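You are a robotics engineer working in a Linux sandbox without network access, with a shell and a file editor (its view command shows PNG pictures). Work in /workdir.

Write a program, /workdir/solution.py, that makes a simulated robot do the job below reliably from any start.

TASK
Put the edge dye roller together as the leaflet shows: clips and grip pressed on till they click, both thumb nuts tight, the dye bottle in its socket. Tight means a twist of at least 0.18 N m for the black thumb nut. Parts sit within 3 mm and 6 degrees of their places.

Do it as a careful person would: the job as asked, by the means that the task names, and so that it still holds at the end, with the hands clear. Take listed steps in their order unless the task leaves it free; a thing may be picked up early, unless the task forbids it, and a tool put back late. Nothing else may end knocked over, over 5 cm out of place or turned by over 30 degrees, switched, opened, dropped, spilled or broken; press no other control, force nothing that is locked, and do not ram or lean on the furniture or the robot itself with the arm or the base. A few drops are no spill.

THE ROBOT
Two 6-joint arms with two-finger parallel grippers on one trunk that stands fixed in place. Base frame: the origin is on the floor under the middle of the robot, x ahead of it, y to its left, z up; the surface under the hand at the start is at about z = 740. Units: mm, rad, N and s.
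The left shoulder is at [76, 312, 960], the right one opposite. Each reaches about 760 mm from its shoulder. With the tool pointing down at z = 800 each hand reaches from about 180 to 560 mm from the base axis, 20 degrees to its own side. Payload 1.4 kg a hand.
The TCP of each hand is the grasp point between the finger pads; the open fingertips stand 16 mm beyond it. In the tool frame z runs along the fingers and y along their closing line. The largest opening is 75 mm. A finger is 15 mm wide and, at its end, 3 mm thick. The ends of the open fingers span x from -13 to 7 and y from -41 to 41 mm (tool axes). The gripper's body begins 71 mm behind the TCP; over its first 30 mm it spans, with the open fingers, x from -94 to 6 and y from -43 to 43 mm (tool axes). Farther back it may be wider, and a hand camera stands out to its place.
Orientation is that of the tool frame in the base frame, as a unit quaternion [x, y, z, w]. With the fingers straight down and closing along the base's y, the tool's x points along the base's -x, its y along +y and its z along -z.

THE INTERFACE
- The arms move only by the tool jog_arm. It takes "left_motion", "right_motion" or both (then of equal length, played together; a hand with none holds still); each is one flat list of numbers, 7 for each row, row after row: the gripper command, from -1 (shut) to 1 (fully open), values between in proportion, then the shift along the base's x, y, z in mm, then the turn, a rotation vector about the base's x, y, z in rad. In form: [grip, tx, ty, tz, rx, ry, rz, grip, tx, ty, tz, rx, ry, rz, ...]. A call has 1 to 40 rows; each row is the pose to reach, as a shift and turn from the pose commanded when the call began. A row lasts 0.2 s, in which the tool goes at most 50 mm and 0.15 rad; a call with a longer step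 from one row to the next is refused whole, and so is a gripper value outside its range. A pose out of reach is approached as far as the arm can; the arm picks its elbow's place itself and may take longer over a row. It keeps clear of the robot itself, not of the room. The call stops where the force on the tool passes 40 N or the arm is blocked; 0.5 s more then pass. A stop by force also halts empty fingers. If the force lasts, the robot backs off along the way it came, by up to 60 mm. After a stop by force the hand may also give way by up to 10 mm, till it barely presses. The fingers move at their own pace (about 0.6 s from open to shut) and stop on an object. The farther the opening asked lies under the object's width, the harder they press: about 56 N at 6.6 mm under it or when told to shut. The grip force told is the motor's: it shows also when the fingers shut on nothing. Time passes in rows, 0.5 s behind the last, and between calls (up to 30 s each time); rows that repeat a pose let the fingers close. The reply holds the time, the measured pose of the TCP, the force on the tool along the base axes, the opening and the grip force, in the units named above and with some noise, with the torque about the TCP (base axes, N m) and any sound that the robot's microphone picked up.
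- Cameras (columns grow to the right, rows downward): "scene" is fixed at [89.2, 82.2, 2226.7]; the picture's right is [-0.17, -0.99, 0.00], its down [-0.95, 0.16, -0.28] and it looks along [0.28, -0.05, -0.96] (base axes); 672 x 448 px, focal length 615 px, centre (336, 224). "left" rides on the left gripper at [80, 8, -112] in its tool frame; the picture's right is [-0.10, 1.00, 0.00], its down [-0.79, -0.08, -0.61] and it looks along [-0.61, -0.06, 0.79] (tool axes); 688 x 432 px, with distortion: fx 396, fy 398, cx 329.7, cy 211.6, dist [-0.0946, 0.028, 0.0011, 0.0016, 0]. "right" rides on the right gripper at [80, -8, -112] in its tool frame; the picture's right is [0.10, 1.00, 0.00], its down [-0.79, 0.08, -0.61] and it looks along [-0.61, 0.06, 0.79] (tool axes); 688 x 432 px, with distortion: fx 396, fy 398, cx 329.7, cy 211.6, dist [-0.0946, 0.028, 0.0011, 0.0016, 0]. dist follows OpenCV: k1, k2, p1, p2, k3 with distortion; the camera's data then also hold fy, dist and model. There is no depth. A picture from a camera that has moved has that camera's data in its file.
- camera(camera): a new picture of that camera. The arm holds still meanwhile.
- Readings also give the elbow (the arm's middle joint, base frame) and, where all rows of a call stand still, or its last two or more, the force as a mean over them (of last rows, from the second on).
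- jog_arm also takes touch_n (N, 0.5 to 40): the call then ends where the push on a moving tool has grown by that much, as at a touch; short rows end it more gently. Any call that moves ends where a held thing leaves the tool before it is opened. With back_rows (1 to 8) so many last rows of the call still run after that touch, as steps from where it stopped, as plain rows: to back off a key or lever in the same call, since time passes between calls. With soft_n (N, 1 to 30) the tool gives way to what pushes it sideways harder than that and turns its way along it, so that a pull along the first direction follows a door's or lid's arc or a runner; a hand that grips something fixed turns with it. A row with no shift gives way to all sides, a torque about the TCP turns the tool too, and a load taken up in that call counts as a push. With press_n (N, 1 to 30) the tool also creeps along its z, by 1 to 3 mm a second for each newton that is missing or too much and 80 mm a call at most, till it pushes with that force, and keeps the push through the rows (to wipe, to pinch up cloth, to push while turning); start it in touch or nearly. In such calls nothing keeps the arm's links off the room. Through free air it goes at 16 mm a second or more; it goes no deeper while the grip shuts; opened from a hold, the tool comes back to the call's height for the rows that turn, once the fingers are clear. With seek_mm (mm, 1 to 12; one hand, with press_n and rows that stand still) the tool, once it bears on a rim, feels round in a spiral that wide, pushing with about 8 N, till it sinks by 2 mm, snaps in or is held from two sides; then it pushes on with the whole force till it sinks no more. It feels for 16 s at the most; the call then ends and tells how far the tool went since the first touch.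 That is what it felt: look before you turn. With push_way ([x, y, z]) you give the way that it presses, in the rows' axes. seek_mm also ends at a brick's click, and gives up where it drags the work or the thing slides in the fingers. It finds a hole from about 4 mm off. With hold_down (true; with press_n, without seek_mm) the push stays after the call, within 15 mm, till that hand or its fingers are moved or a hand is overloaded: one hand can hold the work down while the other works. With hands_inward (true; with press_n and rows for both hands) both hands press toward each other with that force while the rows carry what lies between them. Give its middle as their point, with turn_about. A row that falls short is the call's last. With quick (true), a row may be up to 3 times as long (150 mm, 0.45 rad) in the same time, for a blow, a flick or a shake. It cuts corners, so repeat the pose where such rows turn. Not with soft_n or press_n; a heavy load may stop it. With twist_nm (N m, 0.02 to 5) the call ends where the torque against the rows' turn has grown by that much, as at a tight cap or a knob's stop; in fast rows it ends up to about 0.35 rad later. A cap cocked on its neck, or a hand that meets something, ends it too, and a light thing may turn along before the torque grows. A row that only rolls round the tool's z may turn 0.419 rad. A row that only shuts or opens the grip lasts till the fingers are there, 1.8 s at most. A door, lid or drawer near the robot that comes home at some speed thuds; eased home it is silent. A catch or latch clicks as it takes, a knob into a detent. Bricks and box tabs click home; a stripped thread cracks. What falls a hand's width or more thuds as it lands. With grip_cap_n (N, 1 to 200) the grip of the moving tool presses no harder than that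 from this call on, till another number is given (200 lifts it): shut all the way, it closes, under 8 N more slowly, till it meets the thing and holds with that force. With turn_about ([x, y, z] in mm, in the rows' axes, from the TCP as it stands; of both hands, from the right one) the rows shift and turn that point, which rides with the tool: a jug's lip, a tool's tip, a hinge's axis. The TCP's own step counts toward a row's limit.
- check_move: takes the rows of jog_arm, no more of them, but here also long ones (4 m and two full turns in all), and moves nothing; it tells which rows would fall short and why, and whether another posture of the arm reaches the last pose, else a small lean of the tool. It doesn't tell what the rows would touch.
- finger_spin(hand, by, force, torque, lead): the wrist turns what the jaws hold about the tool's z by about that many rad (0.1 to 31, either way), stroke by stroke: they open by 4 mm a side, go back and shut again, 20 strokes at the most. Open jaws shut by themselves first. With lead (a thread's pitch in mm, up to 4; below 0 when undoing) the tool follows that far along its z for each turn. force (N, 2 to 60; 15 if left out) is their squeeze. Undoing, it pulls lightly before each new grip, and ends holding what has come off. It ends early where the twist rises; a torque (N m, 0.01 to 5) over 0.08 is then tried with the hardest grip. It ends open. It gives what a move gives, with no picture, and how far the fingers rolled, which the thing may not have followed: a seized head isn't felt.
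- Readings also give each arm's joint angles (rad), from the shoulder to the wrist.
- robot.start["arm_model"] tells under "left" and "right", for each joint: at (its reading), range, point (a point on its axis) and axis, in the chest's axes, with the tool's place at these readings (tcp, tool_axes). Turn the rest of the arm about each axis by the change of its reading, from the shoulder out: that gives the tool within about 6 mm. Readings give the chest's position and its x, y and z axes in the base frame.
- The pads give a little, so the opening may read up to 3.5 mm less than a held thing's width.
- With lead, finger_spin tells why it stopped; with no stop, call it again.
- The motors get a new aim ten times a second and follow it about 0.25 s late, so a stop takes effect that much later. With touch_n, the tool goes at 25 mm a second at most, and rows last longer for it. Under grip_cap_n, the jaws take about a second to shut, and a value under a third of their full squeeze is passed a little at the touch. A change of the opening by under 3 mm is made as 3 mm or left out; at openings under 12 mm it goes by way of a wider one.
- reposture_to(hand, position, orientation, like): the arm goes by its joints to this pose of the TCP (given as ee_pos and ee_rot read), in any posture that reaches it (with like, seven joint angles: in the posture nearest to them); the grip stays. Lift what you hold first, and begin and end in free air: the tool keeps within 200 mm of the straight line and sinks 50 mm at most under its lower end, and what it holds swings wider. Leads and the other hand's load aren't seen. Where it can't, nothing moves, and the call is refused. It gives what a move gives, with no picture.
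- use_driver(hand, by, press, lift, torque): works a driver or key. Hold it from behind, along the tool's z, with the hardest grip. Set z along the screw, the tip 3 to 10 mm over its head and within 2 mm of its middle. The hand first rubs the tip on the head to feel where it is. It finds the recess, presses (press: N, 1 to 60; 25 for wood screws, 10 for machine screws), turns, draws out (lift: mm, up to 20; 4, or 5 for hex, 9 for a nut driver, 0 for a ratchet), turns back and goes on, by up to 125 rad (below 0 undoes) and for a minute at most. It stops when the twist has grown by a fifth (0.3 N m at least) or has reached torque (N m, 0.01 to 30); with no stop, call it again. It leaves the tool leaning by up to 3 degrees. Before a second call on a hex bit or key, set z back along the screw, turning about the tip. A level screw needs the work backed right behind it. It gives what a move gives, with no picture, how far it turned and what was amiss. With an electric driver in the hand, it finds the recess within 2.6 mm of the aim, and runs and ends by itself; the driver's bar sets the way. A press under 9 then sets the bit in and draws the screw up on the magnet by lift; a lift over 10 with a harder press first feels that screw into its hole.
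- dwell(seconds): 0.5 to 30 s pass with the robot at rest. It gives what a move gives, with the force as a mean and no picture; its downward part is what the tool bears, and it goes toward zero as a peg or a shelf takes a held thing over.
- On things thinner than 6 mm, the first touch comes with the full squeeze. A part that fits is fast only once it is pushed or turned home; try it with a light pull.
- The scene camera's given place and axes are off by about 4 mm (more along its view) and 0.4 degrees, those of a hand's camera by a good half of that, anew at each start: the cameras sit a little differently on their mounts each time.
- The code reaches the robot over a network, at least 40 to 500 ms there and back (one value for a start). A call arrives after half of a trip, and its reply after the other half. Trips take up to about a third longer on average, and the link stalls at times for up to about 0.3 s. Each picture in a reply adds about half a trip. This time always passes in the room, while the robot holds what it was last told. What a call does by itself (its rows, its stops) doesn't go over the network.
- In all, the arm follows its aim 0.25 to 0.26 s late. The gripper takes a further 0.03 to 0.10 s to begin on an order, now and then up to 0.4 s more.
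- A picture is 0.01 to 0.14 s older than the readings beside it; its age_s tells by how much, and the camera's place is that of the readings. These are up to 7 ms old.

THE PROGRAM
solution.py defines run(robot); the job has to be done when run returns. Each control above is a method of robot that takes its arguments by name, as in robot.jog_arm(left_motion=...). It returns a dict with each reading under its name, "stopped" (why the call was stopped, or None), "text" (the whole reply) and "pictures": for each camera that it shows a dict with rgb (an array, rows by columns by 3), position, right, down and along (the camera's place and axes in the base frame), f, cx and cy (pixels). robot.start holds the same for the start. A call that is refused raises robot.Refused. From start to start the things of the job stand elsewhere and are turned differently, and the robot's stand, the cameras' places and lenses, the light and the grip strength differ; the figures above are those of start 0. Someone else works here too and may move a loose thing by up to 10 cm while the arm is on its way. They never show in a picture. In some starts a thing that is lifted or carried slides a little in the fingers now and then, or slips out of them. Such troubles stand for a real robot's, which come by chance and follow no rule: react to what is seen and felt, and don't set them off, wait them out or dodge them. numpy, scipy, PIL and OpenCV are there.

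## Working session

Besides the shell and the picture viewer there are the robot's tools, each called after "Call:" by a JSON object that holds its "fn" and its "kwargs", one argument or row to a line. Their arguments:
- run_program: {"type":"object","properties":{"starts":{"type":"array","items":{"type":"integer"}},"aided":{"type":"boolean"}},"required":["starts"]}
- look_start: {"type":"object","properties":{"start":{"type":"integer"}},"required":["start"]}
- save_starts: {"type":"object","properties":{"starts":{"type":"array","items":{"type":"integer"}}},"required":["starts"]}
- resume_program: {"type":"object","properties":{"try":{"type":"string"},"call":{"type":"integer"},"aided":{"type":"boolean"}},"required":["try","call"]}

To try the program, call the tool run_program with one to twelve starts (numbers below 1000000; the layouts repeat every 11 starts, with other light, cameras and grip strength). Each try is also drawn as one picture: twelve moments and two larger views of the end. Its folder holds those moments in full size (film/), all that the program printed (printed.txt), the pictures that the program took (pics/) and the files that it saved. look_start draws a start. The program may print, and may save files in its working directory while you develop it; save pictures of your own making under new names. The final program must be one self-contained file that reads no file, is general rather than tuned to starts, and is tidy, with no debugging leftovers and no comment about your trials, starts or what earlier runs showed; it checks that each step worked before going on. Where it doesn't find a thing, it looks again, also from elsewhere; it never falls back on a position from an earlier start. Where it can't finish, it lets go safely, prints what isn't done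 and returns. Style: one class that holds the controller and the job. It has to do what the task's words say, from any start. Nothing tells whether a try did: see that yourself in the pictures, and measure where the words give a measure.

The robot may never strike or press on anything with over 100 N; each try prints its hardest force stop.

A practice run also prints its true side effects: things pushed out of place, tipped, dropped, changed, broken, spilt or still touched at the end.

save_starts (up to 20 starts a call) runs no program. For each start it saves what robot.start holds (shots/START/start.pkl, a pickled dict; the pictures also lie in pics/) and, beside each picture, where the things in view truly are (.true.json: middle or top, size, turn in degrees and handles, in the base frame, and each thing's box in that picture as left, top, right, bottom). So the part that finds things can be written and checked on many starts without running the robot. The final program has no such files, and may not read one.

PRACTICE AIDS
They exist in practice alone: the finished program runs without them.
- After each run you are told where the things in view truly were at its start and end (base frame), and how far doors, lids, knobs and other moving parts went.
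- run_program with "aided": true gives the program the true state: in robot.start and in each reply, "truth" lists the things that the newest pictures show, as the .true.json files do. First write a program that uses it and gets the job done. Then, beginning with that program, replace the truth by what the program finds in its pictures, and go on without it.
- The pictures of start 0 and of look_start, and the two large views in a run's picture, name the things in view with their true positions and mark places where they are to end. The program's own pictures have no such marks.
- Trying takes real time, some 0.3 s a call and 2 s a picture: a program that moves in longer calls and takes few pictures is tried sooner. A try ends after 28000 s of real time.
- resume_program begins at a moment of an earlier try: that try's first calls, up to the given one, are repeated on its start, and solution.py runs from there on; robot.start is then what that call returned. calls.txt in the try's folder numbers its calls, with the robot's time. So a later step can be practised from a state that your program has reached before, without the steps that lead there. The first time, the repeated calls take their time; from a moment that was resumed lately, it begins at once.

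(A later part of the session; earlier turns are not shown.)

```bash
cd /workdir; sed -n 760,1070p src/e_job.py; cat dev/wrap.py dev/ed.py
```

```text
            self.settle(arm, self.entering(move, thing.sort.entry + 6), within=1.1)
            self.check_aim(move, slide=0.3)
            if norm(np.r_[self.before_seat(thing, move.seat)[1], self.off_seat(thing, move.seat)[3:] * 40]) < 1.5:
                break
        self.note('lined up', thing, move.seat)

    def lower(self, move, aside):
        """Lets a part in by short steps till it bears on something; gives the height at which it does."""
        height = self.before_seat(move.thing, move.seat)[0]
        for _ in range(8):
            push = 0.4 * self.way_in(move.thing.sort) * (height < move.thing.sort.entry - 2)
            self.creep(move.arm, self.entering(move, height - 5, aside), pace=1.5, push=push)
            before, height = height, self.before_seat(move.thing, move.seat)[0]
            self.note('lower', move.thing, move.seat)
            if height > before - 1.5 or height < -5:
                break
        return height

    def peck(self, move, level, aim, twist, force):
        """Lifts a part off the rim that it rests on, shifts it and bears down again."""
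        way, aside = self.way_in(move.thing.sort), self.before_seat(move.thing, move.seat)[1]
        self.rock_through(move.arm, (self.entering(move, level + 1.5, aside), ORIGIN, 3),
                          (self.entering(move, level + 1.5, aim, twist), ORIGIN, 3),
                          (self.entering(move, level, aim, twist), 0.4 * way, 3),
                          (self.entering(move, level - 0.5, aim, twist), force * way, 4))
        self.note('peck', move.thing, move.seat, aim.round(1), float(force))

    def is_caught(self, move, level):
        """Whether a part, moved to and fro under a light push, is held from both sides."""
        sort, ends = move.thing.sort, []
        aside = self.before_seat(move.thing, move.seat)[1] * (0, 1, 1)
        for side in SIDES:
            self.rock_through(move.arm, (self.entering(move, level, aside + 6 * side * X), 0.8 * self.way_in(sort), 7))
            ends.append(self.before_seat(move.thing, move.seat)[1][0])
        self.rock_through(move.arm, (self.entering(move, level, aside + np.mean(ends) * X), 0.8 * self.way_in(sort), 4))
        self.note('wiggle', move.thing, move.seat, np.round(ends, 1), float(ends[1] - ends[0]))
        return ends[1] - ends[0] < 2 * sort.slack[0] + 4

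    def feel_in(self, move):
        """Lets a lined-up part in; where it lands on a rim, tries the likeliest places round about."""
        thing, sort = move.thing, move.thing.sort
        across = np.array([X, np.cross(sort.way, X)])
        takes = np.exp(-0.5 * np.square((PECKS[:, None] - PECKS) / sort.slack).sum(axis=2))
        odds = np.exp(-0.5 * np.square(norm(PECKS, axis=1) / 1.7))
        level, drift = np.inf, ORIGIN
        for step in range(15):
            height, aside = self.before_seat(thing, move.seat)
            if height < level - 1.3:
                level = self.lower(move, aside * (step > 0))
                if level < sort.stop + sort.drop + 5 and (sort not in (TROUGH, CLIP, NUT) or self.is_caught(move, level)):
                    here = self.entering(move, *self.before_seat(thing, move.seat))
                    self.rock_through(move.arm, (here, 3 * self.way_in(sort), 6), (here, 0.5 * self.way_in(sort), 4))
                    self.note('in', thing, move.seat, step)
                    return True
                continue
            level = min(level, height)
            odds *= 1 - 0.9 * takes[norm(PECKS - across @ aside, axis=1).argmin()]
            aim = PECKS[(takes @ odds).argmax()] @ across
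            self.peck(move, level, aim - drift, 0.5 * (step % 3 - 1), 3.5 if level < sort.entry - 5 else 2)
            drift = np.clip(drift + 0.4 * (self.before_seat(thing, move.seat)[1] - aim), -3, 3)
        return False

    def slide(self, arm, length):
        """Shifts what the fingers hold along the base's y, pushing harder while it lags."""
        way, force = self.base.pose[:3, 1], 0.0
        goal = shifted(self.tool(arm), way * length)
        for _ in range(9):
            self.rock_through(arm, (goal, way * force, 4), (goal, way * force, 2), (goal, ORIGIN, 3))
            left = (goal - self.tool(arm))[:3, 3] @ way
            self.note('slide', None, 0, float(length), float(force), float(left))
            if abs(left) < 0.7:
                break
            force = np.clip(force * (force * left > 0) + 0.3 * left + 0.2 * np.sign(left), -7, 7)

    def press(self, move):
        """Pushes a part on, harder each time; tells whether it was heard to snap."""
        thing, arm = move.thing, move.arm
        self.check_aim(move, slide=1)
        aside = self.before_seat(thing, move.seat)[1]
        if abs(aside[1]) > 1:
            self.slide(arm, -aside[1])
        for force in thing.sort.press:
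            here, push = self.tool(arm), force * self.way_in(thing.sort)
            self.rock_through(arm, (here, push, 9), (here, push, 3), (here, ORIGIN, 5))
            self.note('press', thing, move.seat, force)
            if any(sound in words for words in self.heard for sound in ('snap', 'click')):
                return True
        return False

    def insert(self, move):
        thing, sort = move.thing, move.thing.sort
        self.travel(move.arm, self.raised(move.arm, self.entering(move, sort.entry + 12)))
        for _ in range(3):
            self.line_up(move)
            self.heard = []
            if self.feel_in(move) and (not sort.press or self.press(move)):
                return
            self.draw_out(thing)
        raise RuntimeError(f'the {sort.name} does not go in')

    def count_in(self, thing, seat):
        """Takes a part as fitted; it and those before it may have come to lie anywhere within their play."""
        thing.seat, self.setbacks = seat, 0
        for each in self.things:
            if each.seat is not None:
                sort, due = each.sort, self.base.pose @ each.sort.seats[each.seat]
                each.pose = nudged(each.pose, -misplacement(sort, each.pose, due) * (1, 1, sort is not NUT, 1, 1, 1))
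                self.tie(each, self.riding(each.pose, self.base), sort.play)

    def sits(self, view, thing, seat):
        """Whether a picture shows a part in its seat as well as anywhere near it; if so, it counts as fitted."""
        sort = thing.sort
        free = self.measure(view, thing) or 0
        height = np.clip(self.before_seat(thing, seat)[0], 0, sort.stop)
        pose = shifted(nudged(thing.pose, -self.off_seat(thing, seat)), -height * self.way_in(sort))
        rows = self.riding(pose, self.base) - self.riding(pose, view.arm)
        fit = align(view.picture, self.camera_of(view.arm), sort.form, pose, sort.play + rows @ self.spread @ rows.T,
                    self.around(view.arm, thing), self.rng)
        self.note('released', thing, seat, f'{free:.2f}', f'{fit.agreement:.2f}' if fit else None, fit and misplacement(sort, fit.pose, pose)[:3].round(1))
        if not fit or fit.agreement < max(SEEN - 0.05, free - 0.05):
            return False
        off = np.abs(misplacement(sort, fit.pose, pose)[:3])
        if (off > (2.5, 6 if sort is WIPER else 2.8, 3.5 if sort is NUT else 1.5)).any():
            return False
        self.count_in(thing, seat)
        self.measure(view, thing)
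        thing.due = 'tighten' if sort is NUT else 'centre' if sort is WIPER and off[1] > 1.2 else None
        return True

    def centre(self, thing):
        """Sees that a fitted part lies midway between the cheeks, and slides it there if it doesn't."""
        sideways = np.diag(np.square(np.r_[2.5 * Y, ORIGIN]))
        for attempt in range(3):
            self.loosen(thing, sideways)
            self.go_and_look(carry(thing.pose, thing.sort.middle), self.base, thing, away=210)
            off = self.before_seat(thing, thing.seat)[1][1]
            self.note('centre', thing, thing.seat, thing.agreement)
            if (thing.agreement or 0) > SEEN and abs(off) < 1.2 + 0.5 * attempt:
                thing.due = None
                return self.count_in(thing, thing.seat)
            move = self.plan(thing, thing.seat)
            if move is None:
                break
            thing.pose = thing.pose @ move.spin
            self.close_in(move.arm, thing, move.grasp.pose, move.grasp.pinch.width)
            self.open_to(move.arm, 0)
            for _ in range(3):
                self.loosen(thing, sideways)
                self.look(move.arm, self.base, thing)
                off = self.before_seat(thing, thing.seat)[1][1]
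                self.note('centring', thing, thing.seat, thing.agreement)
                if abs(off) < 0.7:
                    break
                self.slide(move.arm, -off)
                thing.pose = shifted(thing.pose, -off * self.base.pose[:3, 1])
            self.let_go(move.arm, thing)
        raise RuntimeError(f'the {thing.sort.name} is not in the middle')

    # ------------------------------------------------------------ the nuts

    def best_stroke(self, nut):
        """The arm and grasp that allow a long and easy turn of a nut, with that turn's first angle and its length."""
        grasps = [g for g in grasps_of(NUT) if g.pinch is NUT.pinches[0]]
        costs = self.grasp_costs(NUT, grasps, [self.seat_pose(NUT, nut.seat)], self.maps(nut), RELEASE_GAP + 1, 8)[0]
        best = (np.inf,)
        for count in range(2, 14):
            worst = np.max([np.roll(costs, k, axis=2) for k in range(count + 1)], axis=0)
            best = min(best, (worst.min() - 6 * np.log(count), *np.unravel_index(worst.argmin(), worst.shape), count))
        if not np.isfinite(best[0]):
            raise RuntimeError('the nut cannot be turned')
        _, a, g, first, count = best
        return self.arms[a], grasps[g], first * 15, count * 15

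    def holds_twist(self, arm):
        """Whether the nut in the fingers stands a twist well over what counts as tight."""
        here = self.tool(arm)
        for torque in (750, 1000, 1250):
            twist = np.r_[-Z, -torque * Z]
            self.rock_through(arm, (here, twist, 3), (here, twist, 3))
            self.note('twist', None, 0, torque, arm.torque, arm.opening)
            if arm.torque[2] > 0.45:
                return True
        return False

    def tighten(self, nut):
        """Screws a nut down, stroke by stroke, till it stands a firm twist."""
        arm, grasp, first, sweep = self.best_stroke(nut)
        self.note('strokes', nut, nut.seat, arm.name, first, sweep, angle(grasp.pose[:3, 2], -Z))
        nut.pose = frame(nut.pose[:3, 3], self.base.pose[:3, :3] @ turn(Z, first))
        self.close_in(arm, nut, grasp.pose, grasp.pinch.width)
        angles, turned = np.r_[0, sweep * eased(rad(sweep) * 300, 42)], 0.0
        wide = grasp.pinch.width + 2 * RELEASE_GAP + 2
        for stroke in range(3600 // sweep):
            upright = frame(nut.pose[:3, 3], self.base.pose[:3, :3])
            path = [upright @ frame(R=turn(Z, first - a)) @ grasp.pose for a in angles]
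            free = self.open_to(arm, 0, [self.command_for(arm, pose, -Z) for pose in path[1:]], twist_nm=0.3)
            if abs(arm.opening - grasp.pinch.width) > 4:
                self.lose(nut, 'has come off its stud')
            done = int(np.argmin([distance(self.tool(arm), pose) for pose in path]))
            turned += angles[done]
            self.note('stroke', nut, nut.seat, stroke, free, float(turned), arm.torque, arm.force, gap(self.tool(arm), path[done])[:3].round(1))
            if (not free or arm.torque[2] > 0.25) and self.holds_twist(arm):
                self.open_to(arm, wide)
                break
            nut.pose = shifted(nut.pose, -Z * np.clip(self.before_seat(nut, nut.seat)[0], 0, angles[done] / 360))
            self.open_to(arm, wide, [self.command_for(arm, pose) for pose in path[done::-1]])
            if stroke % 4 == 0:
                self.loosen(nut, doubt(0.2, 0.7, 0.3, 0))
                self.look(arm, self.base, nut)
        else:
            self.lose(nut, 'does not get tight')
        self.let_go(arm, nut)
        self.loosen(nut, doubt(0.3, 1.5, 0.5, 0))
        self.look(arm, self.base, nut)
        self.note('tight', nut, nut.seat, float(turned), nut.agreement)
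        if turned < 4 * 360 and self.before_seat(nut, nut.seat)[0] > 4:
            raise RuntimeError('the nut binds above its seat')
        nut.due = None

    # ------------------------------------------------------------ the order of the work

    def make_room(self, thing, seat):
        """Puts aside a loose part that keeps the hands from another one."""
        ends = (thing.pose, self.seat_pose(thing.sort, seat))
        others = [(min(norm((other.pose - end)[:3, 3]) for end in ends), other)
                  for sort in LOOSE for other in self.loose(sort) if other is not thing]
        for away, other in sorted(others, key=lambda pair: pair[0]):
            if away < 250 and self.plan(thing, seat, without=other):
                return self.put_aside(other)
        self.lose(thing, 'cannot be brought to its place')

    def install(self, sort):
        """Brings a part of a sort to a free seat, or to the table where it has to be taken another way."""
        taken = {thing.seat for thing in self.known(sort)}
        pairs = [(thing, seat) for thing in self.loose(sort) for seat in range(len(sort.seats)) if seat not in taken]
        for thing, seat in pairs:
            if not sort.press and self.is_at(thing, seat, sort.stop + 4):
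                view = self.go_and_look(carry(thing.pose, sort.middle), self.base, away=210, side=1, but=thing)
                if self.sits(view, thing, seat):
                    return
        moves = [move for move in (self.plan(*pair) for pair in pairs) if move]
        if not moves:
            return self.make_room(*pairs[0])
        move = min(moves, key=lambda m: m.cost)
        thing = move.thing
        self.pick(move)
        if move.seat is None:
            return self.set_down(thing, move.goal)
        self.insert(move)
        self.unload(thing)
        if sort.press:
            self.count_in(thing, move.seat)
        self.let_go(move.arm, thing)
        if not sort.press and not self.sits(self.look(move.arm, self.base, but=thing), thing, move.seat):
            raise RuntimeError(f'the {sort.name} does not seem to sit')

    def lies_on_base(self, thing):
        corners = carry(inv(self.base.pose) @ thing.pose, thing.sort.form.corners)
        return thing.seat is None and (np.abs(corners[:, :2]) < (82, 102)).all(axis=1).any()

    def next_chore(self):
        """What the state of the work calls for first, as words, a method and its subject; None when all is done."""
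        for arm in self.arms:
            if arm.load:
                return f'put the {arm.load.sort.name} down', self.put_aside, arm.load
        for sort in FIXTURES + LOOSE + STEPS:
            if len(self.known(sort)) < max(1, len(sort.seats)):
                return f'find the {sort.name}', self.find, sort
        for thing in self.things:
            if thing.due:
                return f'{thing.due} the {thing.sort.name}', getattr(self, thing.due), thing
        to_fit = [sort for sort in STEPS if self.loose(sort)]
        for sort in to_fit[1:]:
            for thing in filter(self.lies_on_base, self.known(sort)):
                return f'take the {sort.name} off the base', self.put_aside, thing
        return (f'fit the {to_fit[0].name}', self.install, to_fit[0]) if to_fit else None

    def work(self):
        """Does chore after chore, and takes each up anew after a mishap, till all is done or one won't succeed."""
        effort = Counter()
        while (chore := self.next_chore()) and effort[chore[0]] < PATIENCE:
            words, method, subject = chore
            self.note(words, None, 0)
            effort[words] += 1
            try:
                method(subject)
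            except (RuntimeError, self.robot.Refused) as mishap:
                print(f'While trying to {words}: {mishap}.')
                self.note('MISHAP', None, 0, mishap)
                effort[words] += 5 if method == self.find else 1
                self.setbacks += 1
                self.back_off()
        if chore:
            left = [sort.name for sort in STEPS
                    if sum(t.seat is not None and not t.due for t in self.known(sort)) < len(sort.seats)]
            print(f'Could not {chore[0]}. Not done: {", ".join(left)}.')
        self.stand_clear()

    def stand_clear(self):
        for arm in sorted(self.arms, key=lambda each: each.load is None):
            try:
                if arm.load:
                    self.touch_down(arm.load)
                self.park(arm)
            except (RuntimeError, self.robot.Refused) as mishap:
                print(f'While clearing the hands: {mishap}.')


def run(robot):
    Job(robot).work()
"""dev wrapper: logging, snapshots, resume"""
exec(open('/workdir/dev/env.py').read())
import io,copy,traceback
KINDS={k.name:k for k in FIXTURES+STEPS}
class P(pickle.Pickler):
    def persistent_id(s,o):
        if isinstance(o,Record) and hasattr(o,'spins') and KINDS.get(o.name) is o: return o.name
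class U(pickle.Unpickler):
    def persistent_load(s,n): return KINDS[n]
def dumps(o):
    b=io.BytesIO(); P(b).dump(o); return b.getvalue()
def loads(b): return U(io.BytesIO(b)).load()
class Spy:
    def __init__(s,r,n=0): s.r=r; s.n=n; s.start=r.start; s.Refused=r.Refused; s.clock=r.start.get('clock',0); s.truth=r.start.get('truth'); s.job=None
    def __getattr__(s,name):
        def f(**k):
            if s.job is not None: s.job.snapshot()
            s.n+=1; r=getattr(s.r,name)(**k); s.clock=r.get('clock',s.clock); s.truth=r.get('truth',s.truth)
            if name=='camera' and s.job is not None:
                p=r['pictures'][k['camera']]; pickle.dump((dict(p,rgb=cv2.imencode('.png',p['rgb'],[cv2.IMWRITE_PNG_COMPRESSION,1])[1]),k['camera']),open(f'st/p{s.n}.pkl','wb'))
            if name!='camera':
                x=[l for l in r['text'].split('\n') if l and not l.startswith(('left_','right_','chest','clock','left joints','right joints','stops so far'))]
                if x: s.job.log('   !!',' / '.join(x)[:330])
                pickle.dump((s.n,name,k,{a:b for a,b in r.items() if a not in('pictures','truth')}),s.job.mvf); s.job.mvf.flush()
            return r
        return f
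SKIP=('robot','logf','mvf','overview','reply','t0')
def fmt(v,d=1): return '('+' '.join(f'{x:.{d}f}' for x in np.ravel(v))+')'
def tw(t): return fmt(t[:3])+fmt(np.degrees(t[3:]))
def pf(M): return fmt(M[:3,3])+fmt(Rotation.from_matrix(M[:3,:3]).as_euler('ZYX',degrees=True))
class Dev(Job):
    def __init__(s,robot,state=None,n=0):
        s.logf=open('log.txt','w'); s.mvf=open('mv.pkl','wb'); os.makedirs('st',exist_ok=True); s.t0=time.process_time(); s.line=[]
        spy=Spy(robot,n)
        if state is None: Job.__init__(s,spy)
        else:
            s.__dict__.update(loads(open(state,'rb').read())); s.robot=spy; s.overview=None; s.line=[]
        spy.job=s
    def log(s,*a):
        s.flush(); print(f'[{s.robot.n} {s.robot.clock:.0f}s]',*a,file=s.logf,flush=True)
    def flush(s):
        if s.line: l=s.line; s.line=[]; print('      ',' '.join(l),file=s.logf,flush=True)
    def snapshot(s):
        open(f'st/{s.robot.n}.pkl','wb').write(dumps({k:v for k,v in s.__dict__.items() if k not in SKIP}))
    def snap(s,arm):
        v=Job.snap(s,arm); s.flush(); s.line=[f'pic{s.robot.n} {arm.name[0]}']; return v
    def measure(s,view,thing,*k):
        def rel(): return inv(s.tool(view.arm))@s.pose_of(thing)
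        a=rel(); r=Job.measure(s,view,thing,*k); d=in_axes(s.tool(view.arm))@gap(rel(),a)
        s.line.append(f'{thing.sort.name[:7]}:{r:.2f}{fmt(d[:3])}{np.degrees(norm(d[3:])):.1f}' if r is not None else f'{thing.sort.name}:-'); return r
    def recognise(s,view,sort,spot,reach,*k):
        f=Job.recognise(s,view,sort,spot,reach,*k)
        s.log('recognise',sort.name,fmt(spot,0),reach,*((f'{f.score:.2f}',pf(f.fit.pose),'askew'*int(f.own_doubt[2,2]>1)) if f else ())); return f
    def find(s,sort):
        Job.find(s,sort); t=s.known(sort)[-1]; s.log('FOUND',sort.name,pf(t.pose))
    def note(s,what,thing,seat,*x):
        x=[round(v,2) if isinstance(v,float) else v for v in x]
        if thing is None: return s.log(('== ' if not x else '')+what,*x)
        a=thing.arm; s.log(what,thing.sort.name,seat,tw(s.off_seat(thing,seat)),*x,*(('F',fmt(a.force),'lag',fmt(s.tool(a)[:3,3]-s.planned(a)[:3,3])) if a else ()))
    def pick(s,move):
        thing=move.thing; T=thing.pose@move.spin@move.grasp.pose@move.skew; G=move.goal@move.grasp.pose
        s.log('PICK',thing.sort.name,pf(thing.pose),move.arm.name,'seat',move.seat,f'cost {move.cost:.1f} w {move.grasp.pinch.width} skew {fmt(np.degrees(rotvec(move.skew)),0)} z',fmt(T[:3,2],2),'x',fmt(T[:3,0],2),'-> z',fmt(G[:3,2],2),'x',fmt(G[:3,0],2)); Job.pick(s,move)
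        s.log('held',f'open {move.arm.opening}','vs plan',tw(gap(thing.pose@move.grasp.pose,np.eye(4))))
    def lose(s,thing,why):
        s.log('LOST',thing.sort.name,why); Job.lose(s,thing,why)
    def go(s,fn,limit=2400):
        lib.watchdog(limit)
        try: fn()
        except BaseException: s.log(traceback.format_exc()); print(traceback.format_exc()[-700:])
        s.snapshot(); s.log('END cpu',round(time.process_time()-s.t0))
        for a in s.arms: s.log(a.name,'flaws',fmt(np.degrees(a.flaws[:6])))
def restore(run,n):
    """the job as it was after call n of a run (offline)"""
    j=Job.__new__(Job); j.__dict__.update(loads(open(f'/workdir/runs/{run}/st/{n}.pkl','rb').read())); return j
def picture(run,k):
    d=f'/workdir/runs/{run}'
    if os.path.exists(f'{d}/st/p{k}.pkl'):
        p,h=pickle.load(open(f'{d}/st/p{k}.pkl','rb')); p['rgb']=cv2.imdecode(p['rgb'],1); return p,h
    calls=[int(l.split()[0]) for l in open(d+'/calls.txt') if 'camera' in l]
    f=[x for x in sorted(glob.glob(d+'/pics/*.json')) if '/000_' not in x and 'true' not in x][calls.index(k)]; p=json.load(open(f)); p={a:(np.array(b) if isinstance(b,list) else b) for a,b in p.items()}
    p['rgb']=cv2.imread(f[:-5]+'.png')[:,:,::-1].copy(); return p,f[:-5].split('_')[-1]
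def sub(f,a,b):
    f='/workdir/'+f; s=open(f).read(); assert s.count(a)==1,(f,s.count(a),a); open(f,'w').write(s.replace(a,b))
def J(a,b): sub('src/e_job.py',a,b)
def method(name,new,f='src/e_job.py'):
    import re
    f='/workdir/'+f; s=open(f).read(); m=re.search(r'^( *)def '+name+r'\(',s,re.M); assert m,name
    ind=m.group(1); e=re.search(r'\n\n+(?='+ind+r'[^\s]|\Z)' if not ind else r'\n\n+(?= {0,4}[^\s])|\n*\Z',s[m.start():]); end=m.start()+e.start() if e else len(s)
    open(f,'w').write(s[:m.start()]+new.strip('\n')+s[end:])
```

View /workdir/tmp/a.png

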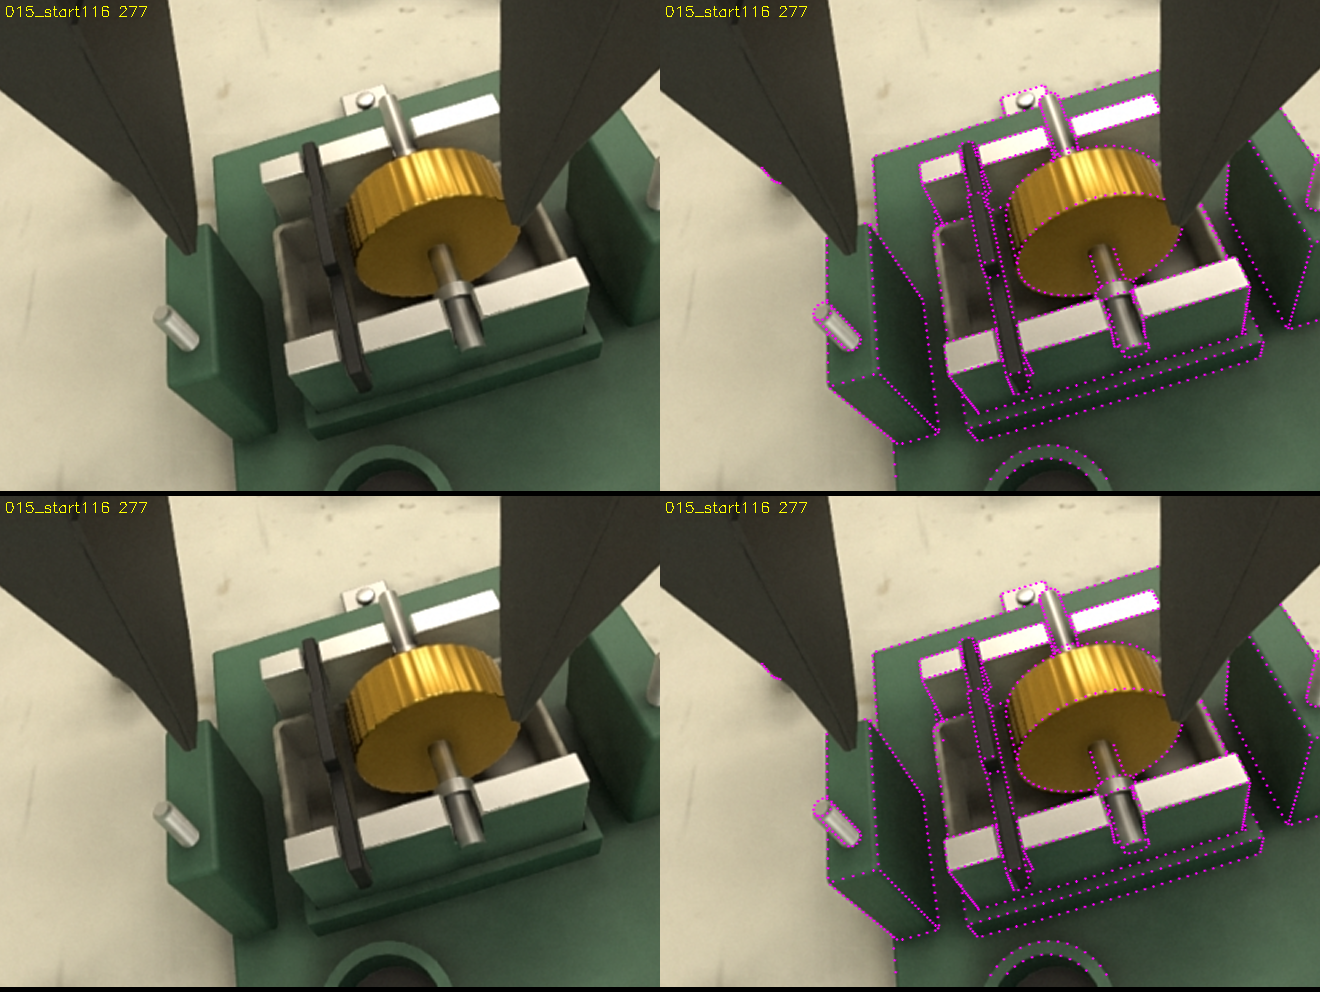

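```bash
cd /workdir; grep -v '^       pic' runs/015_start111/log.txt | grep -n -E 'stroke|twist|tight|!!' | sed -n 1,200p | cut -c1-200 | tail -n 90
```

```text
345:[653 1423s] twist 1000 [-0.33  0.31  0.36] 26.9
346:[654 1425s] twist 1250 [-0.17  0.28  0.44] 26.9
347:[656 1428s]    !! stopped in row 3 (right hand): the torque grew by the amount asked; the commanded pose is now the measured one
348:[656 1428s] stroke nut 0 (0.2 -0.7 0.9)(-0.0 0.4 -0.0) 8 False 0.0 [-0.09  0.13 -0.07] [1.9 1.6 0.7] [ 0.6 -0.5 -4.1]
349:[657 1430s] twist 750 [-0.29  0.32  0.31] 26.9
350:[658 1433s] twist 1000 [ 0.04 -0.17  0.46] 26.9
351:[663 1439s] tight nut 0 (0.3 -0.8 1.2)(-0.8 -0.2 0.0) 0.0 0.65
362:[695 1492s] == tighten the nut
363:[695 1492s] strokes nut 1 (-0.1 0.1 6.0)(0.1 -0.3 -0.0) right 285 180 15.0
364:[708 1516s] stroke nut 1 (0.3 -0.6 6.4)(-0.5 0.1 0.0) 0 True 180.0 [ 0.16 -0.03  0.  ] [-1.7 -1.   0.1] [ 0.4  0.8 -1.3]
365:[711 1530s] stroke nut 1 (0.3 -0.6 6.0)(-0.6 0.0 0.0) 1 True 360.0 [ 0.33 -0.76  0.06] [-10.7  -3.2  -0.2] [ 0.5 -0.7  1.2]
366:[713 1545s] stroke nut 1 (0.3 -0.6 5.5)(-0.6 0.0 0.0) 2 True 540.0 [0.   0.   0.08] [-7.5 -2.   0.8] [0.  1.2 1.9]
367:[715 1560s] stroke nut 1 (0.3 -0.6 5.0)(-0.6 0.0 0.0) 3 True 720.0 [0.01 0.03 0.03] [-3.7 -1.8  0.4] [0.1 0.8 1.9]
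368:[717 1574s] stroke nut 1 (0.3 -0.6 4.5)(-0.6 0.0 0.0) 4 True 900.0 [ 0.19 -0.18  0.01] [-4.4 -1.5 -0.2] [0.1 0.6 1. ]
369:[720 1588s] stroke nut 1 (0.4 -0.7 3.9)(-0.8 -0.1 0.0) 5 True 1080.0 [ 0.02 -0.02  0.05] [-4.3 -2.4 -0.9] [0.2 0.3 2.1]
370:[722 1602s] stroke nut 1 (0.4 -0.7 3.4)(-0.8 -0.1 0.0) 6 True 1260.0 [ 0.2  -0.95  0.06] [-10.9  -2.8  -0.6] [0.  1.1 1.3]
371:[724 1617s] stroke nut 1 (0.4 -0.7 2.9)(-0.8 -0.1 0.0) 7 True 1440.0 [ 0.07 -0.07  0.02] [-1.4 -0.2  1.3] [0.1 0.5 1.5]
372:[726 1632s] stroke nut 1 (0.4 -0.7 2.4)(-0.8 -0.1 0.0) 8 True 1620.0 [0.07 0.21 0.06] [-7.4 -2.9  0.4] [-0.6  1.5  1.8]
373:[729 1648s] stroke nut 1 (0.5 -0.8 2.0)(-1.0 -0.2 0.0) 9 True 1800.0 [ 0.16 -0.25  0.08] [5.5 1.9 1.7] [0.4 1.8 1.3]
374:[731 1664s] stroke nut 1 (0.5 -0.8 1.5)(-1.0 -0.2 0.0) 10 True 1980.0 [0.04 0.14 0.09] [-7.6 -3.  -0.4] [-0.3  1.   1.4]
375:[733 1680s] stroke nut 1 (0.5 -0.8 1.0)(-1.0 -0.2 0.0) 11 True 2160.0 [ 0.14 -0.31  0.05] [-3.7 -1.5  0.2] [0.2 0.4 2. ]
376:[735 1688s]    !! stopped in row 5 (right hand): the torque grew by the amount asked; the commanded pose is now the measured one
377:[735 1688s] stroke nut 1 (0.5 -0.8 0.5)(-1.0 -0.2 0.0) 12 False 2175.65 [-0.04 -0.52 -0.2 ] [-5.  -0.7 -1.2] [-0.8  2.1  1.6]
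378:[736 1690s] twist 750 [-0.14  0.22  0.19] 26.2
379:[737 1693s] twist 1000 [-0.11 -0.26  0.18] 26.2
380:[738 1695s] twist 1250 [-0.13 -0.26  0.23] 26.2
381:[741 1699s]    !! stopped in row 4 (right hand): the torque grew by the amount asked; the commanded pose is now the measured one
382:[741 1699s] stroke nut 1 (0.6 -0.8 0.5)(-1.0 -0.3 0.0) 13 False 2178.26 [-0.11  0.53 -0.11] [-1.5 -0.4 -1.5] [-0.1 -0.2  1.6]
383:[742 1702s] twist 750 [-0.05  0.28  0.26] 26.6
384:[743 1704s] twist 1000 [-0.08  0.15  0.25] 26.6
385:[744 1707s] twist 1250 [-0.01 -0.27  0.2 ] 26.6
386:[746 1710s]    !! stopped in row 4 (right hand): the torque grew by the amount asked; the commanded pose is now the measured one
387:[746 1710s] stroke nut 1 (0.6 -0.8 0.5)(-1.0 -0.3 0.0) 14 False 2180.87 [ 0.04 -0.2  -0.32] [-5.8 -1.3  0. ] [-0.3 -2.5 -0.4]
388:[747 1712s] twist 750 [-0.04  0.17  0.34] 26.2
389:[748 1714s] twist 1000 [-0.05 -0.66  0.23] 26.2
390:[749 1717s] twist 1250 [ 0.   -0.73  0.19] 26.2
391:[751 1720s]    !! stopped in row 4 (right hand): the torque grew by the amount asked; the commanded pose is now the measured one
392:[751 1720s] stroke nut 1 (0.6 -0.8 0.5)(-1.0 -0.3 0.0) 15 False 2183.48 [ 0.03 -0.38 -0.22] [-5.3 -1.2 -0.9] [-0.  -2.7  1.2]
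393:[752 1723s] twist 750 [-0.13  0.26  0.25] 26.2
394:[753 1725s] twist 1000 [ 0.01 -0.18  0.35] 26.2
395:[754 1728s] twist 1250 [ 0.16 -0.73  0.31] 26.2
396:[756 1731s]    !! stopped in row 4 (right hand): the torque grew by the amount asked; the commanded pose is now the measured one
397:[756 1731s] stroke nut 1 (0.6 -0.8 0.5)(-1.0 -0.3 0.0) 16 False 2186.09 [-0.21  0.19 -0.21] [-1.7  0.5 -0.6] [ 0.2 -2.8  2.2]
398:[757 1733s] twist 750 [ 0.26 -0.47  0.21] 26.2
399:[758 1736s] twist 1000 [ 0.13 -0.48  0.23] 26.2
400:[759 1738s] twist 1250 [-0.07  0.05  0.37] 26.2
401:[762 1742s]    !! stopped in row 4 (right hand): the torque grew by the amount asked; the commanded pose is now the measured one
402:[762 1742s] stroke nut 1 (0.5 -0.8 0.5)(-1.2 -0.4 0.0) 17 False 2193.91 [ 0.02 -0.25 -0.13] [-5.8 -0.2 -2.3] [-0.3 -4.   1.7]
403:[763 1744s] twist 750 [-0.1   0.47  0.3 ] 26.2
404:[764 1746s] twist 1000 [ 0.1  -0.44  0.34] 26.2
405:[765 1749s] twist 1250 [-0.06  0.38  0.42] 26.2
406:[767 1752s]    !! stopped in row 4 (right hand): the torque grew by the amount asked; the commanded pose is now the measured one
407:[767 1752s] stroke nut 1 (0.5 -0.8 0.5)(-1.2 -0.4 0.0) 18 False 2196.52 [ 0.05 -0.55 -0.29] [-6.2  0.1 -2. ] [ 0.3 -2.8  2.4]
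408:[768 1754s] twist 750 [ 0.14 -0.3   0.19] 26.6
409:[769 1757s] twist 1000 [-0.04  0.25  0.26] 26.2
410:[770 1759s] twist 1250 [ 0.18 -0.54  0.28] 26.2
411:[772 1762s]    !! stopped in row 4 (right hand): the torque grew by the amount asked; the commanded pose is now the measured one
412:[772 1762s] stroke nut 1 (0.5 -0.8 0.5)(-1.2 -0.4 0.0) 19 False 2199.13 [ 0.09 -0.68 -0.4 ] [-7.4 -1.2  0. ] [-0.2 -3.  -4.2]
413:[773 1764s] twist 750 [ 0.18 -0.58  0.11] 26.2
414:[774 1767s] twist 1000 [ 0.19 -0.62  0.13] 26.2
415:[775 1769s] twist 1250 [-0.03  0.08  0.39] 26.2
416:[776 1770s]    !! right hand out of reach, approached as far as the arm can: row 1 (row 1: the arm can't take that pose from this posture; short by 0.0 mm and 0.052 rad)
417:[776 1770s] LOST nut does not get tight
418:[776 1770s] MISHAP the nut does not get tight
426:[783 1783s] == tighten the nut
427:[783 1783s] strokes nut 1 (0.0 -0.1 0.3)(0.3 -0.4 -0.0) right 285 180 15.0
428:[800 1808s]    !! stopped in row 4 (right hand): the torque grew by the amount asked; the commanded pose is now the measured one
429:[800 1808s] stroke nut 1 (0.2 -0.7 0.5)(-0.2 -0.2 0.0) 0 False 2.61 [-0.24  0.29 -0.2 ] [-2.   0.6  0. ] [-0.3  0.1 -0.8]
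430:[801 1811s] twist 750 [-0.04  0.03  0.15] 26.2
431:[802 1813s] twist 1000 [-0.02  0.3   0.25] 26.2
432:[803 1816s] twist 1250 [ 0.12 -0.12  0.33] 26.2
433:[806 1819s]    !! stopped in row 4 (right hand): the torque grew by the amount asked; the commanded pose is now the measured one
434:[806 1819s] stroke nut 1 (0.2 -0.6 0.5)(-0.1 -0.2 0.0) 1 False 5.22 [ 0.14 -0.46 -0.36] [-7.3 -0.5  0.8] [ 0.6 -5.6 -1.3]
435:[807 1821s] twist 750 [ 0.17 -0.46  0.2 ] 26.2
436:[808 1824s] twist 1000 [ 0.14 -0.33  0.29] 26.2
437:[809 1826s] twist 1250 [-0.12  0.14  0.31] 26.2
438:[811 1829s]    !! stopped in row 4 (right hand): the torque grew by the amount asked; the commanded pose is now the measured one
439:[811 1829s] stroke nut 1 (0.2 -0.6 0.5)(-0.1 -0.2 0.0) 2 False 5.22 [ 0.1  -0.41 -0.39] [-7.5 -2.   0. ] [-0.5 -2.  -3.8]
440:[812 1832s] twist 750 [-0.22  0.3   0.24] 26.2
441:[813 1834s] twist 1000 [-0.03 -0.17  0.37] 26.2
442:[814 1836s] twist 1250 [-0.1   0.32  0.24] 26.2
443:[815 1838s]    !! right hand out of reach, approached as far as the arm can: row 1 (row 1: the arm can't take that pose from this posture; short by 0.0 mm and 0.052 rad)
444:[816 1844s]    !! stopped in row 22 (right hand): the held thing left the tool; the commanded pose is now the measured one
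454:[823 1856s] == tighten the nut
455:[823 1856s] strokes nut 1 (-0.0 -0.1 0.3)(0.3 -0.5 -0.0) right 285 180 15.0
456:[834 1871s]    !! stopped in row 4 (right hand): the torque grew by the amount asked; the commanded pose is now the measured one
457:[834 1871s] stroke nut 1 (0.1 -0.7 0.6)(0.3 0.4 -0.0) 0 False 0.0 [ 0.02 -0.34 -0.06] [-5.3 -1.7  0.8] [-0.8  0.8  0.5]
458:[835 1873s] twist 750 [ 0.01 -0.59  0.44] 26.2
459:[836 1876s] twist 1000 [0.07 0.2  0.66] 26.2
460:[841 1882s] tight nut 1 (0.1 -0.8 0.7)(0.2 0.4 -0.0) 0.0 0.65
```

```bash
cd /workdir; ls runs/015_start111 | head -20; ls runs | tail -40 | tr '\n' ' '; cat dev/tab.py; sed -n 1,400p runs/015_start111/calls.txt | sed -n 1,3p; for f in runs/015_start111/*.txt; do echo $f; wc -l $f; done; cat runs/015_start111/printed.txt
```

```text
calls.txt
film
film.png
log.txt
mv.pkl
pics
printed.txt
solution.py
st
011_start1 011_start10 011_start6 011_start8 012_start1 012_start10 012_start3 012_start4 012_start7 013_start10 013_start11 013_start3 013_start4 013_start5 013_start7 013_start8 013_start9 014_start0 014_start1 014_start10 014_start2 014_start3 014_start4 014_start5 014_start6 014_start7 014_start8 014_start9 015_start110 015_start111 015_start112 015_start113 015_start114 015_start115 015_start116 015_start117 015_start118 015_start119 015_start120 sim2 import sys,re,glob,collections
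R=collections.defaultdict(list)
for d in sorted(glob.glob(f'/workdir/runs/{sys.argv[1]}_start*'),key=lambda d:int(d.split('start')[-1])):
    cur=None
    for l in open(d+'/log.txt'):
        m=re.match(r'\[(\d+) (\d+)s\] (lined up|in|peck|wiggle|released|press|lower) (\w+) (\d) (\(.*?\))(\(.*?\))(.*)',l)
        if not m: continue
        n,t,w,k,seat,p,r,rest=m.groups()
        if w=='lined up': cur=[d.split('start')[-1],n,seat,p,0,'','']; R[k].append(cur)
        elif cur is None: continue
        elif w=='peck': cur[4]+=1
        elif w=='wiggle': cur[6]+=' w'+rest.split(']')[1].split()[0]
        elif w=='in': cur[5]='in '+p+r
        elif w=='press': cur[6]+=' p'+rest.split()[0]
        elif w=='released': cur[6]+=' rel'+p+r+rest.rstrip()
for k in R:
    if len(sys.argv)>2 and k not in sys.argv[2:]: continue
    print('##',k)
    for c in R[k]: print(*c)
1 3.1 s jog_arm
2 6.2 s jog_arm
3 6.3 s camera
runs/015_start111/calls.txt
871 runs/015_start111/calls.txt
runs/015_start111/log.txt
675 runs/015_start111/log.txt
runs/015_start111/printed.txt
4 runs/015_start111/printed.txt
While trying to fit the trough: the trough has slipped out.
While trying to tighten the nut: the nut does not get tight.
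While trying to tighten the nut: the nut does not get tight.
While trying to tighten the nut: the nut has come off its stud.
```

```bash
cd /workdir; for s in 110 111 112 115 117 118 119 120; do echo == $s; grep -v '^       pic' runs/015_start$s/log.txt | grep -E 'strokes nut|stroke nut .* False|tight nut' | cut -c1-150 | awk '/strokes/{n=0; print; next} {n++; if(n<=2) print}' | head -8; done
```

```text
== 110
[513 987s] strokes nut 0 (0.4 -0.2 6.6)(-0.4 -0.8 -0.0) right 315 195 7.5
[549 1165s] stroke nut 0 (0.5 -0.1 0.8)(0.4 0.7 0.0) 11 False 2191.8 [-0.18  0.32 -0.15] [4.4 3.  1.6] [-0.8 -3.2 -3.5]
[554 1177s] stroke nut 0 (0.5 -0.1 0.7)(0.4 0.7 0.0) 12 False 2194.4 [ 0.15 -0.3  -0.25] [0.7 1.6 0.2] [ 0.9 -2.3 -4. ]
[572 1215s] strokes nut 0 (0.1 -0.0 0.0)(0.2 -0.2 0.0) right 315 195 7.5
[581 1229s] stroke nut 0 (0.6 -0.4 0.8)(0.2 0.2 0.0) 0 False 0.0 [ 0.12 -0.32 -0.06] [-3.9 -2.3 -0.5] [-1.1  1.   0.5]
[588 1240s] tight nut 0 (0.6 -0.4 1.3)(0.4 -0.0 0.0) 0.0 0.66
[630 1322s] strokes nut 1 (-0.1 -0.2 5.9)(0.4 -0.7 -0.0) right 255 90 45.0
[696 1550s] stroke nut 1 (-0.1 -3.1 0.2)(-0.4 0.1 -0.0) 24 False 2215.0 [-0.07  0.08 -0.33] [2.8 3.4 1.5] [0.9 2.9 1.3]
== 111
[529 1072s] strokes nut 0 (-0.0 0.5 5.8)(1.1 0.5 -0.0) right 300 195 0.0
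[562 1248s] stroke nut 0 (0.4 -0.4 1.2)(0.4 -0.1 -0.0) 11 False 2197.0 [-0.06 -0.21 -0.06] [ 0.1  1.7 -0.1] [-1.5 -2.  -1.5]
[567 1259s] stroke nut 0 (0.4 -0.4 1.0)(0.4 -0.1 -0.0) 12 False 2199.6 [ 0.04 -0.1  -0.24] [2.1 1.5 0.4] [ 0.2 -1.  -2. ]
[605 1333s] strokes nut 0 (-0.1 0.2 -0.4)(0.1 -0.5 -0.0) right 300 195 0.0
[614 1347s] stroke nut 0 (0.2 -0.6 0.7)(-0.4 0.1 0.0) 0 False 0.0 [ 0.05 -0.1  -0.18] [0.2 1.2 0.9] [-0.7  1.4  0.6]
[620 1357s] stroke nut 0 (0.2 -0.6 1.0)(-0.2 0.3 0.0) 1 False 0.0 [-0.1   0.02 -0.23] [1.5 2.1 0.1] [ 0.5 -0.4 -2.3]
[695 1492s] strokes nut 1 (-0.1 0.1 6.0)(0.1 -0.3 -0.0) right 285 180 15.0
[735 1688s] stroke nut 1 (0.5 -0.8 0.5)(-1.0 -0.2 0.0) 12 False 2175.65 [-0.04 -0.52 -0.2 ] [-5.  -0.7 -1.2] [-0.8  2.1  1.6]
== 112
[445 824s] strokes nut 0 (-0.3 0.1 5.8)(0.2 0.4 0.0) left 240 195 7.5
[480 1001s] stroke nut 0 (-0.4 -0.3 0.4)(0.9 -0.5 -0.0) 11 False 2199.6 [-0.19  0.04 -0.19] [ 2.3 -0.5  1.7] [-3.6 -0.2 -0.8]
[485 1013s] stroke nut 0 (-0.4 -0.3 0.3)(0.9 -0.5 -0.0) 12 False 2199.6 [-0.29 -0.23 -0.09] [-0.3 -0.1  1.1] [-1.6 -2.4 -4.1]
[524 1080s] strokes nut 1 (-0.0 0.2 6.2)(0.0 -0.5 0.0) left 195 75 45.0
[598 1318s] stroke nut 1 (-2.8 -1.5 0.7)(-0.5 0.4 -0.0) 29 False 2205.0 [ 0.06 -0.12 -0.19] [ 2.6 -1.1  2. ] [2.1 2.8 4.3]
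[603 1330s] stroke nut 1 (-2.8 -1.5 0.5)(-0.5 0.4 -0.0) 30 False 2212.5 [ 0.17 -0.07 -0.1 ] [-2.   1.7 -1. ] [1.8 1.7 0.6]
== 115
[412 786s] strokes nut 0 (-0.0 -0.1 5.8)(-0.4 0.2 0.0) right 285 150 22.5
[452 954s] stroke nut 0 (0.0 -1.3 0.8)(-1.6 -0.3 0.0) 14 False 2186.84 [ 0.14 -0.06 -0.1 ] [0.7 0.6 1.8] [0.9 2.  1.7]
[457 967s] stroke nut 0 (0.0 -1.3 0.5)(-1.6 -0.3 0.0) 15 False 2194.74 [ 0.    0.21 -0.06] [-0.6 -0.9 -1.6] [-0.4  1.6  0.5]
[510 1069s] strokes nut 0 (-0.2 -0.1 -0.2)(-0.7 -0.4 -0.0) right 285 150 22.5
[519 1082s] stroke nut 0 (-0.0 -1.0 0.4)(-1.3 -0.3 0.0) 0 False 0.0 [ 0.34 -0.55 -0.24] [-8.7 -4.7 -1.5] [0.1 0.5 0.4]
[525 1092s] stroke nut 0 (-0.0 -1.0 0.4)(-1.4 -0.2 0.0) 1 False 2.63 [-0.01 -0.12 -0.22] [-2.7 -1.6 -1. ] [ 1.  -4.5  1.3]
[597 1227s] strokes nut 1 (0.0 0.1 6.0)(-0.5 -0.8 -0.0) right 240 75 45.0
[673 1478s] stroke nut 1 (-1.0 -2.5 0.4)(-0.1 0.4 0.0) 29 False 2202.5 [ 0.08  0.06 -0.24] [2.3 1.2 1.2] [-0.4  2.9  2.9]
== 117
[387 781s] strokes nut 0 (-0.2 0.2 5.8)(0.1 -0.2 -0.0) left 225 150 22.5
[429 974s] stroke nut 0 (-0.7 -0.0 0.3)(0.6 0.3 -0.0) 14 False 2184.21 [ 0.07 -0.08 -0.08] [-0.2  0.  -1. ] [ 1.8 -0.2  2.7]
[434 987s] stroke nut 0 (-0.7 -0.0 0.1)(0.6 0.3 -0.0) 15 False 2192.11 [ 0.03 -0.07 -0.17] [-2.1  1.8  0. ] [1.1 0.3 2.1]
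[520 1170s] strokes nut 1 (0.0 0.3 6.1)(-0.3 -0.6 0.0) left 195 75 45.0
[599 1435s] strokes nut 1 (0.1 -0.1 0.8)(0.0 -0.4 -0.0) left 195 75 45.0
[617 1479s] stroke nut 1 (-1.8 -0.3 0.4)(0.5 0.0 -0.0) 3 False 287.5 [ 0.07  0.02 -0.12] [4.3 0.1 1.5] [1.  1.7 2.4]
[622 1491s] stroke nut 1 (-1.8 -0.3 0.2)(0.5 0.0 -0.0) 4 False 290.0 [-0.04 -0.19 -0.25] [-5.2  4.5 -1.7] [1.1 1.7 2.4]
== 118
[498 1101s] strokes nut 0 (-0.2 -0.2 8.8)(-0.3 -0.4 0.0) right 315 195 7.5
[533 1292s] stroke nut 0 (0.3 -0.3 0.7)(-0.0 0.4 0.0) 11 False 2191.8 [ 0.07 -0.13 -0.1 ] [-0.4  0.3  0.3] [-0.  -2.6 -1.8]
[538 1304s] stroke nut 0 (0.3 -0.3 0.6)(-0.0 0.4 0.0) 12 False 2191.8 [ 0.08 -0.09 -0.14] [0.9 1.  0. ] [ 1.  -1.7 -6. ]
[597 1413s] strokes nut 1 (-0.0 -0.2 5.7)(-0.2 -0.8 0.0) right 240 75 37.5
[671 1661s] stroke nut 1 (-0.2 -1.9 0.4)(-0.4 0.4 0.0) 29 False 2172.5 [-0.04  0.21 -0.15] [5.  3.8 1.5] [-0.4  2.1  2.2]
[676 1674s] stroke nut 1 (-0.2 -1.9 0.2)(-0.4 0.4 0.0) 30 False 2175.0 [ 0.17 -0.13 -0.21] [-5.4 -2.  -2.9] [ 0.8  3.5 -1.3]
== 119
[517 1134s] strokes nut 0 (0.2 0.5 6.3)(1.1 -1.0 0.0) left 240 195 0.0
[550 1314s] stroke nut 0 (-0.9 -0.4 1.1)(0.3 0.1 0.0) 11 False 2199.6 [-0.32  0.01 -0.08] [ 1.8 -0.1  0.4] [-2.3 -0.4 -1.9]
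[555 1327s] stroke nut 0 (-0.9 -0.4 0.9)(0.3 0.1 0.0) 12 False 2202.2 [ 0.12  0.05 -0.23] [ 3.  -1.5  1.8] [-1.  -2.4 -4.9]
[593 1413s] strokes nut 0 (-0.0 -0.0 -0.2)(-0.2 -0.5 0.0) left 240 195 0.0
[608 1440s] stroke nut 0 (-0.5 -0.7 0.9)(-0.6 -0.3 -0.0) 0 False 2.6 [ 0.13  0.49 -0.37] [ 4.3 -0.6  1.9] [0.3 0.  0.4]
[614 1453s] stroke nut 0 (-0.5 -0.7 1.0)(-0.4 -0.3 -0.0) 1 False 10.4 [ 0.09  0.15 -0.2 ] [ 3.  -0.6  1.3] [-1.5 -2.6 -1.2]
[709 1668s] strokes nut 0 (-0.0 -0.0 -0.4)(-0.3 -0.2 -0.0) left 240 195 0.0
[721 1691s] stroke nut 0 (-0.4 -0.8 0.7)(-1.0 -0.2 -0.0) 0 False 0.0 [ 0.26  0.48 -0.11] [ 3.8 -2.   2.4] [ 0.3 -0.1  0.9]
== 120
[427 832s] strokes nut 0 (-0.1 0.0 5.6)(-0.1 -0.2 -0.0) left 270 195 7.5
[464 1008s] stroke nut 0 (-0.2 0.5 0.0)(0.1 -0.1 -0.0) 11 False 2215.2 [-0.23  0.   -0.15] [0.6 1.1 1.5] [ 0.5 -1.1 -0.4]
[469 1020s] stroke nut 0 (-0.2 0.5 0.0)(0.1 -0.1 -0.0) 12 False 2217.8 [-0.08 -0.45 -0.21] [-0.4  1.   0.2] [ 0.2 -1.  -2.4]
[587 1298s] strokes nut 1 (0.2 0.4 5.9)(-0.0 -0.8 -0.0) left 255 165 15.0
[626 1489s] stroke nut 1 (0.1 -0.2 0.2)(0.6 -0.7 -0.0) 13 False 2184.29 [ 0.18  0.5  -0.16] [-1.7  1.5 -1. ] [1.8 1.4 1.6]
[631 1501s] stroke nut 1 (0.1 -0.2 0.1)(0.6 -0.7 -0.0) 14 False 2184.29 [ 0.03 -0.15 -0.18] [-4.3  1.2  0. ] [-0.4 -1.2 -0.4]
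[674 1588s] strokes nut 1 (0.2 -0.2 -0.2)(0.1 -0.4 -0.0) left 255 165 15.0
[686 1607s] stroke nut 1 (0.5 0.0 -0.1)(0.6 -0.7 -0.0) 0 False 2.62 [ 0.11  0.53 -0.3 ] [ 0.  -0.1  0.2] [0.7 0.9 0.9]
```

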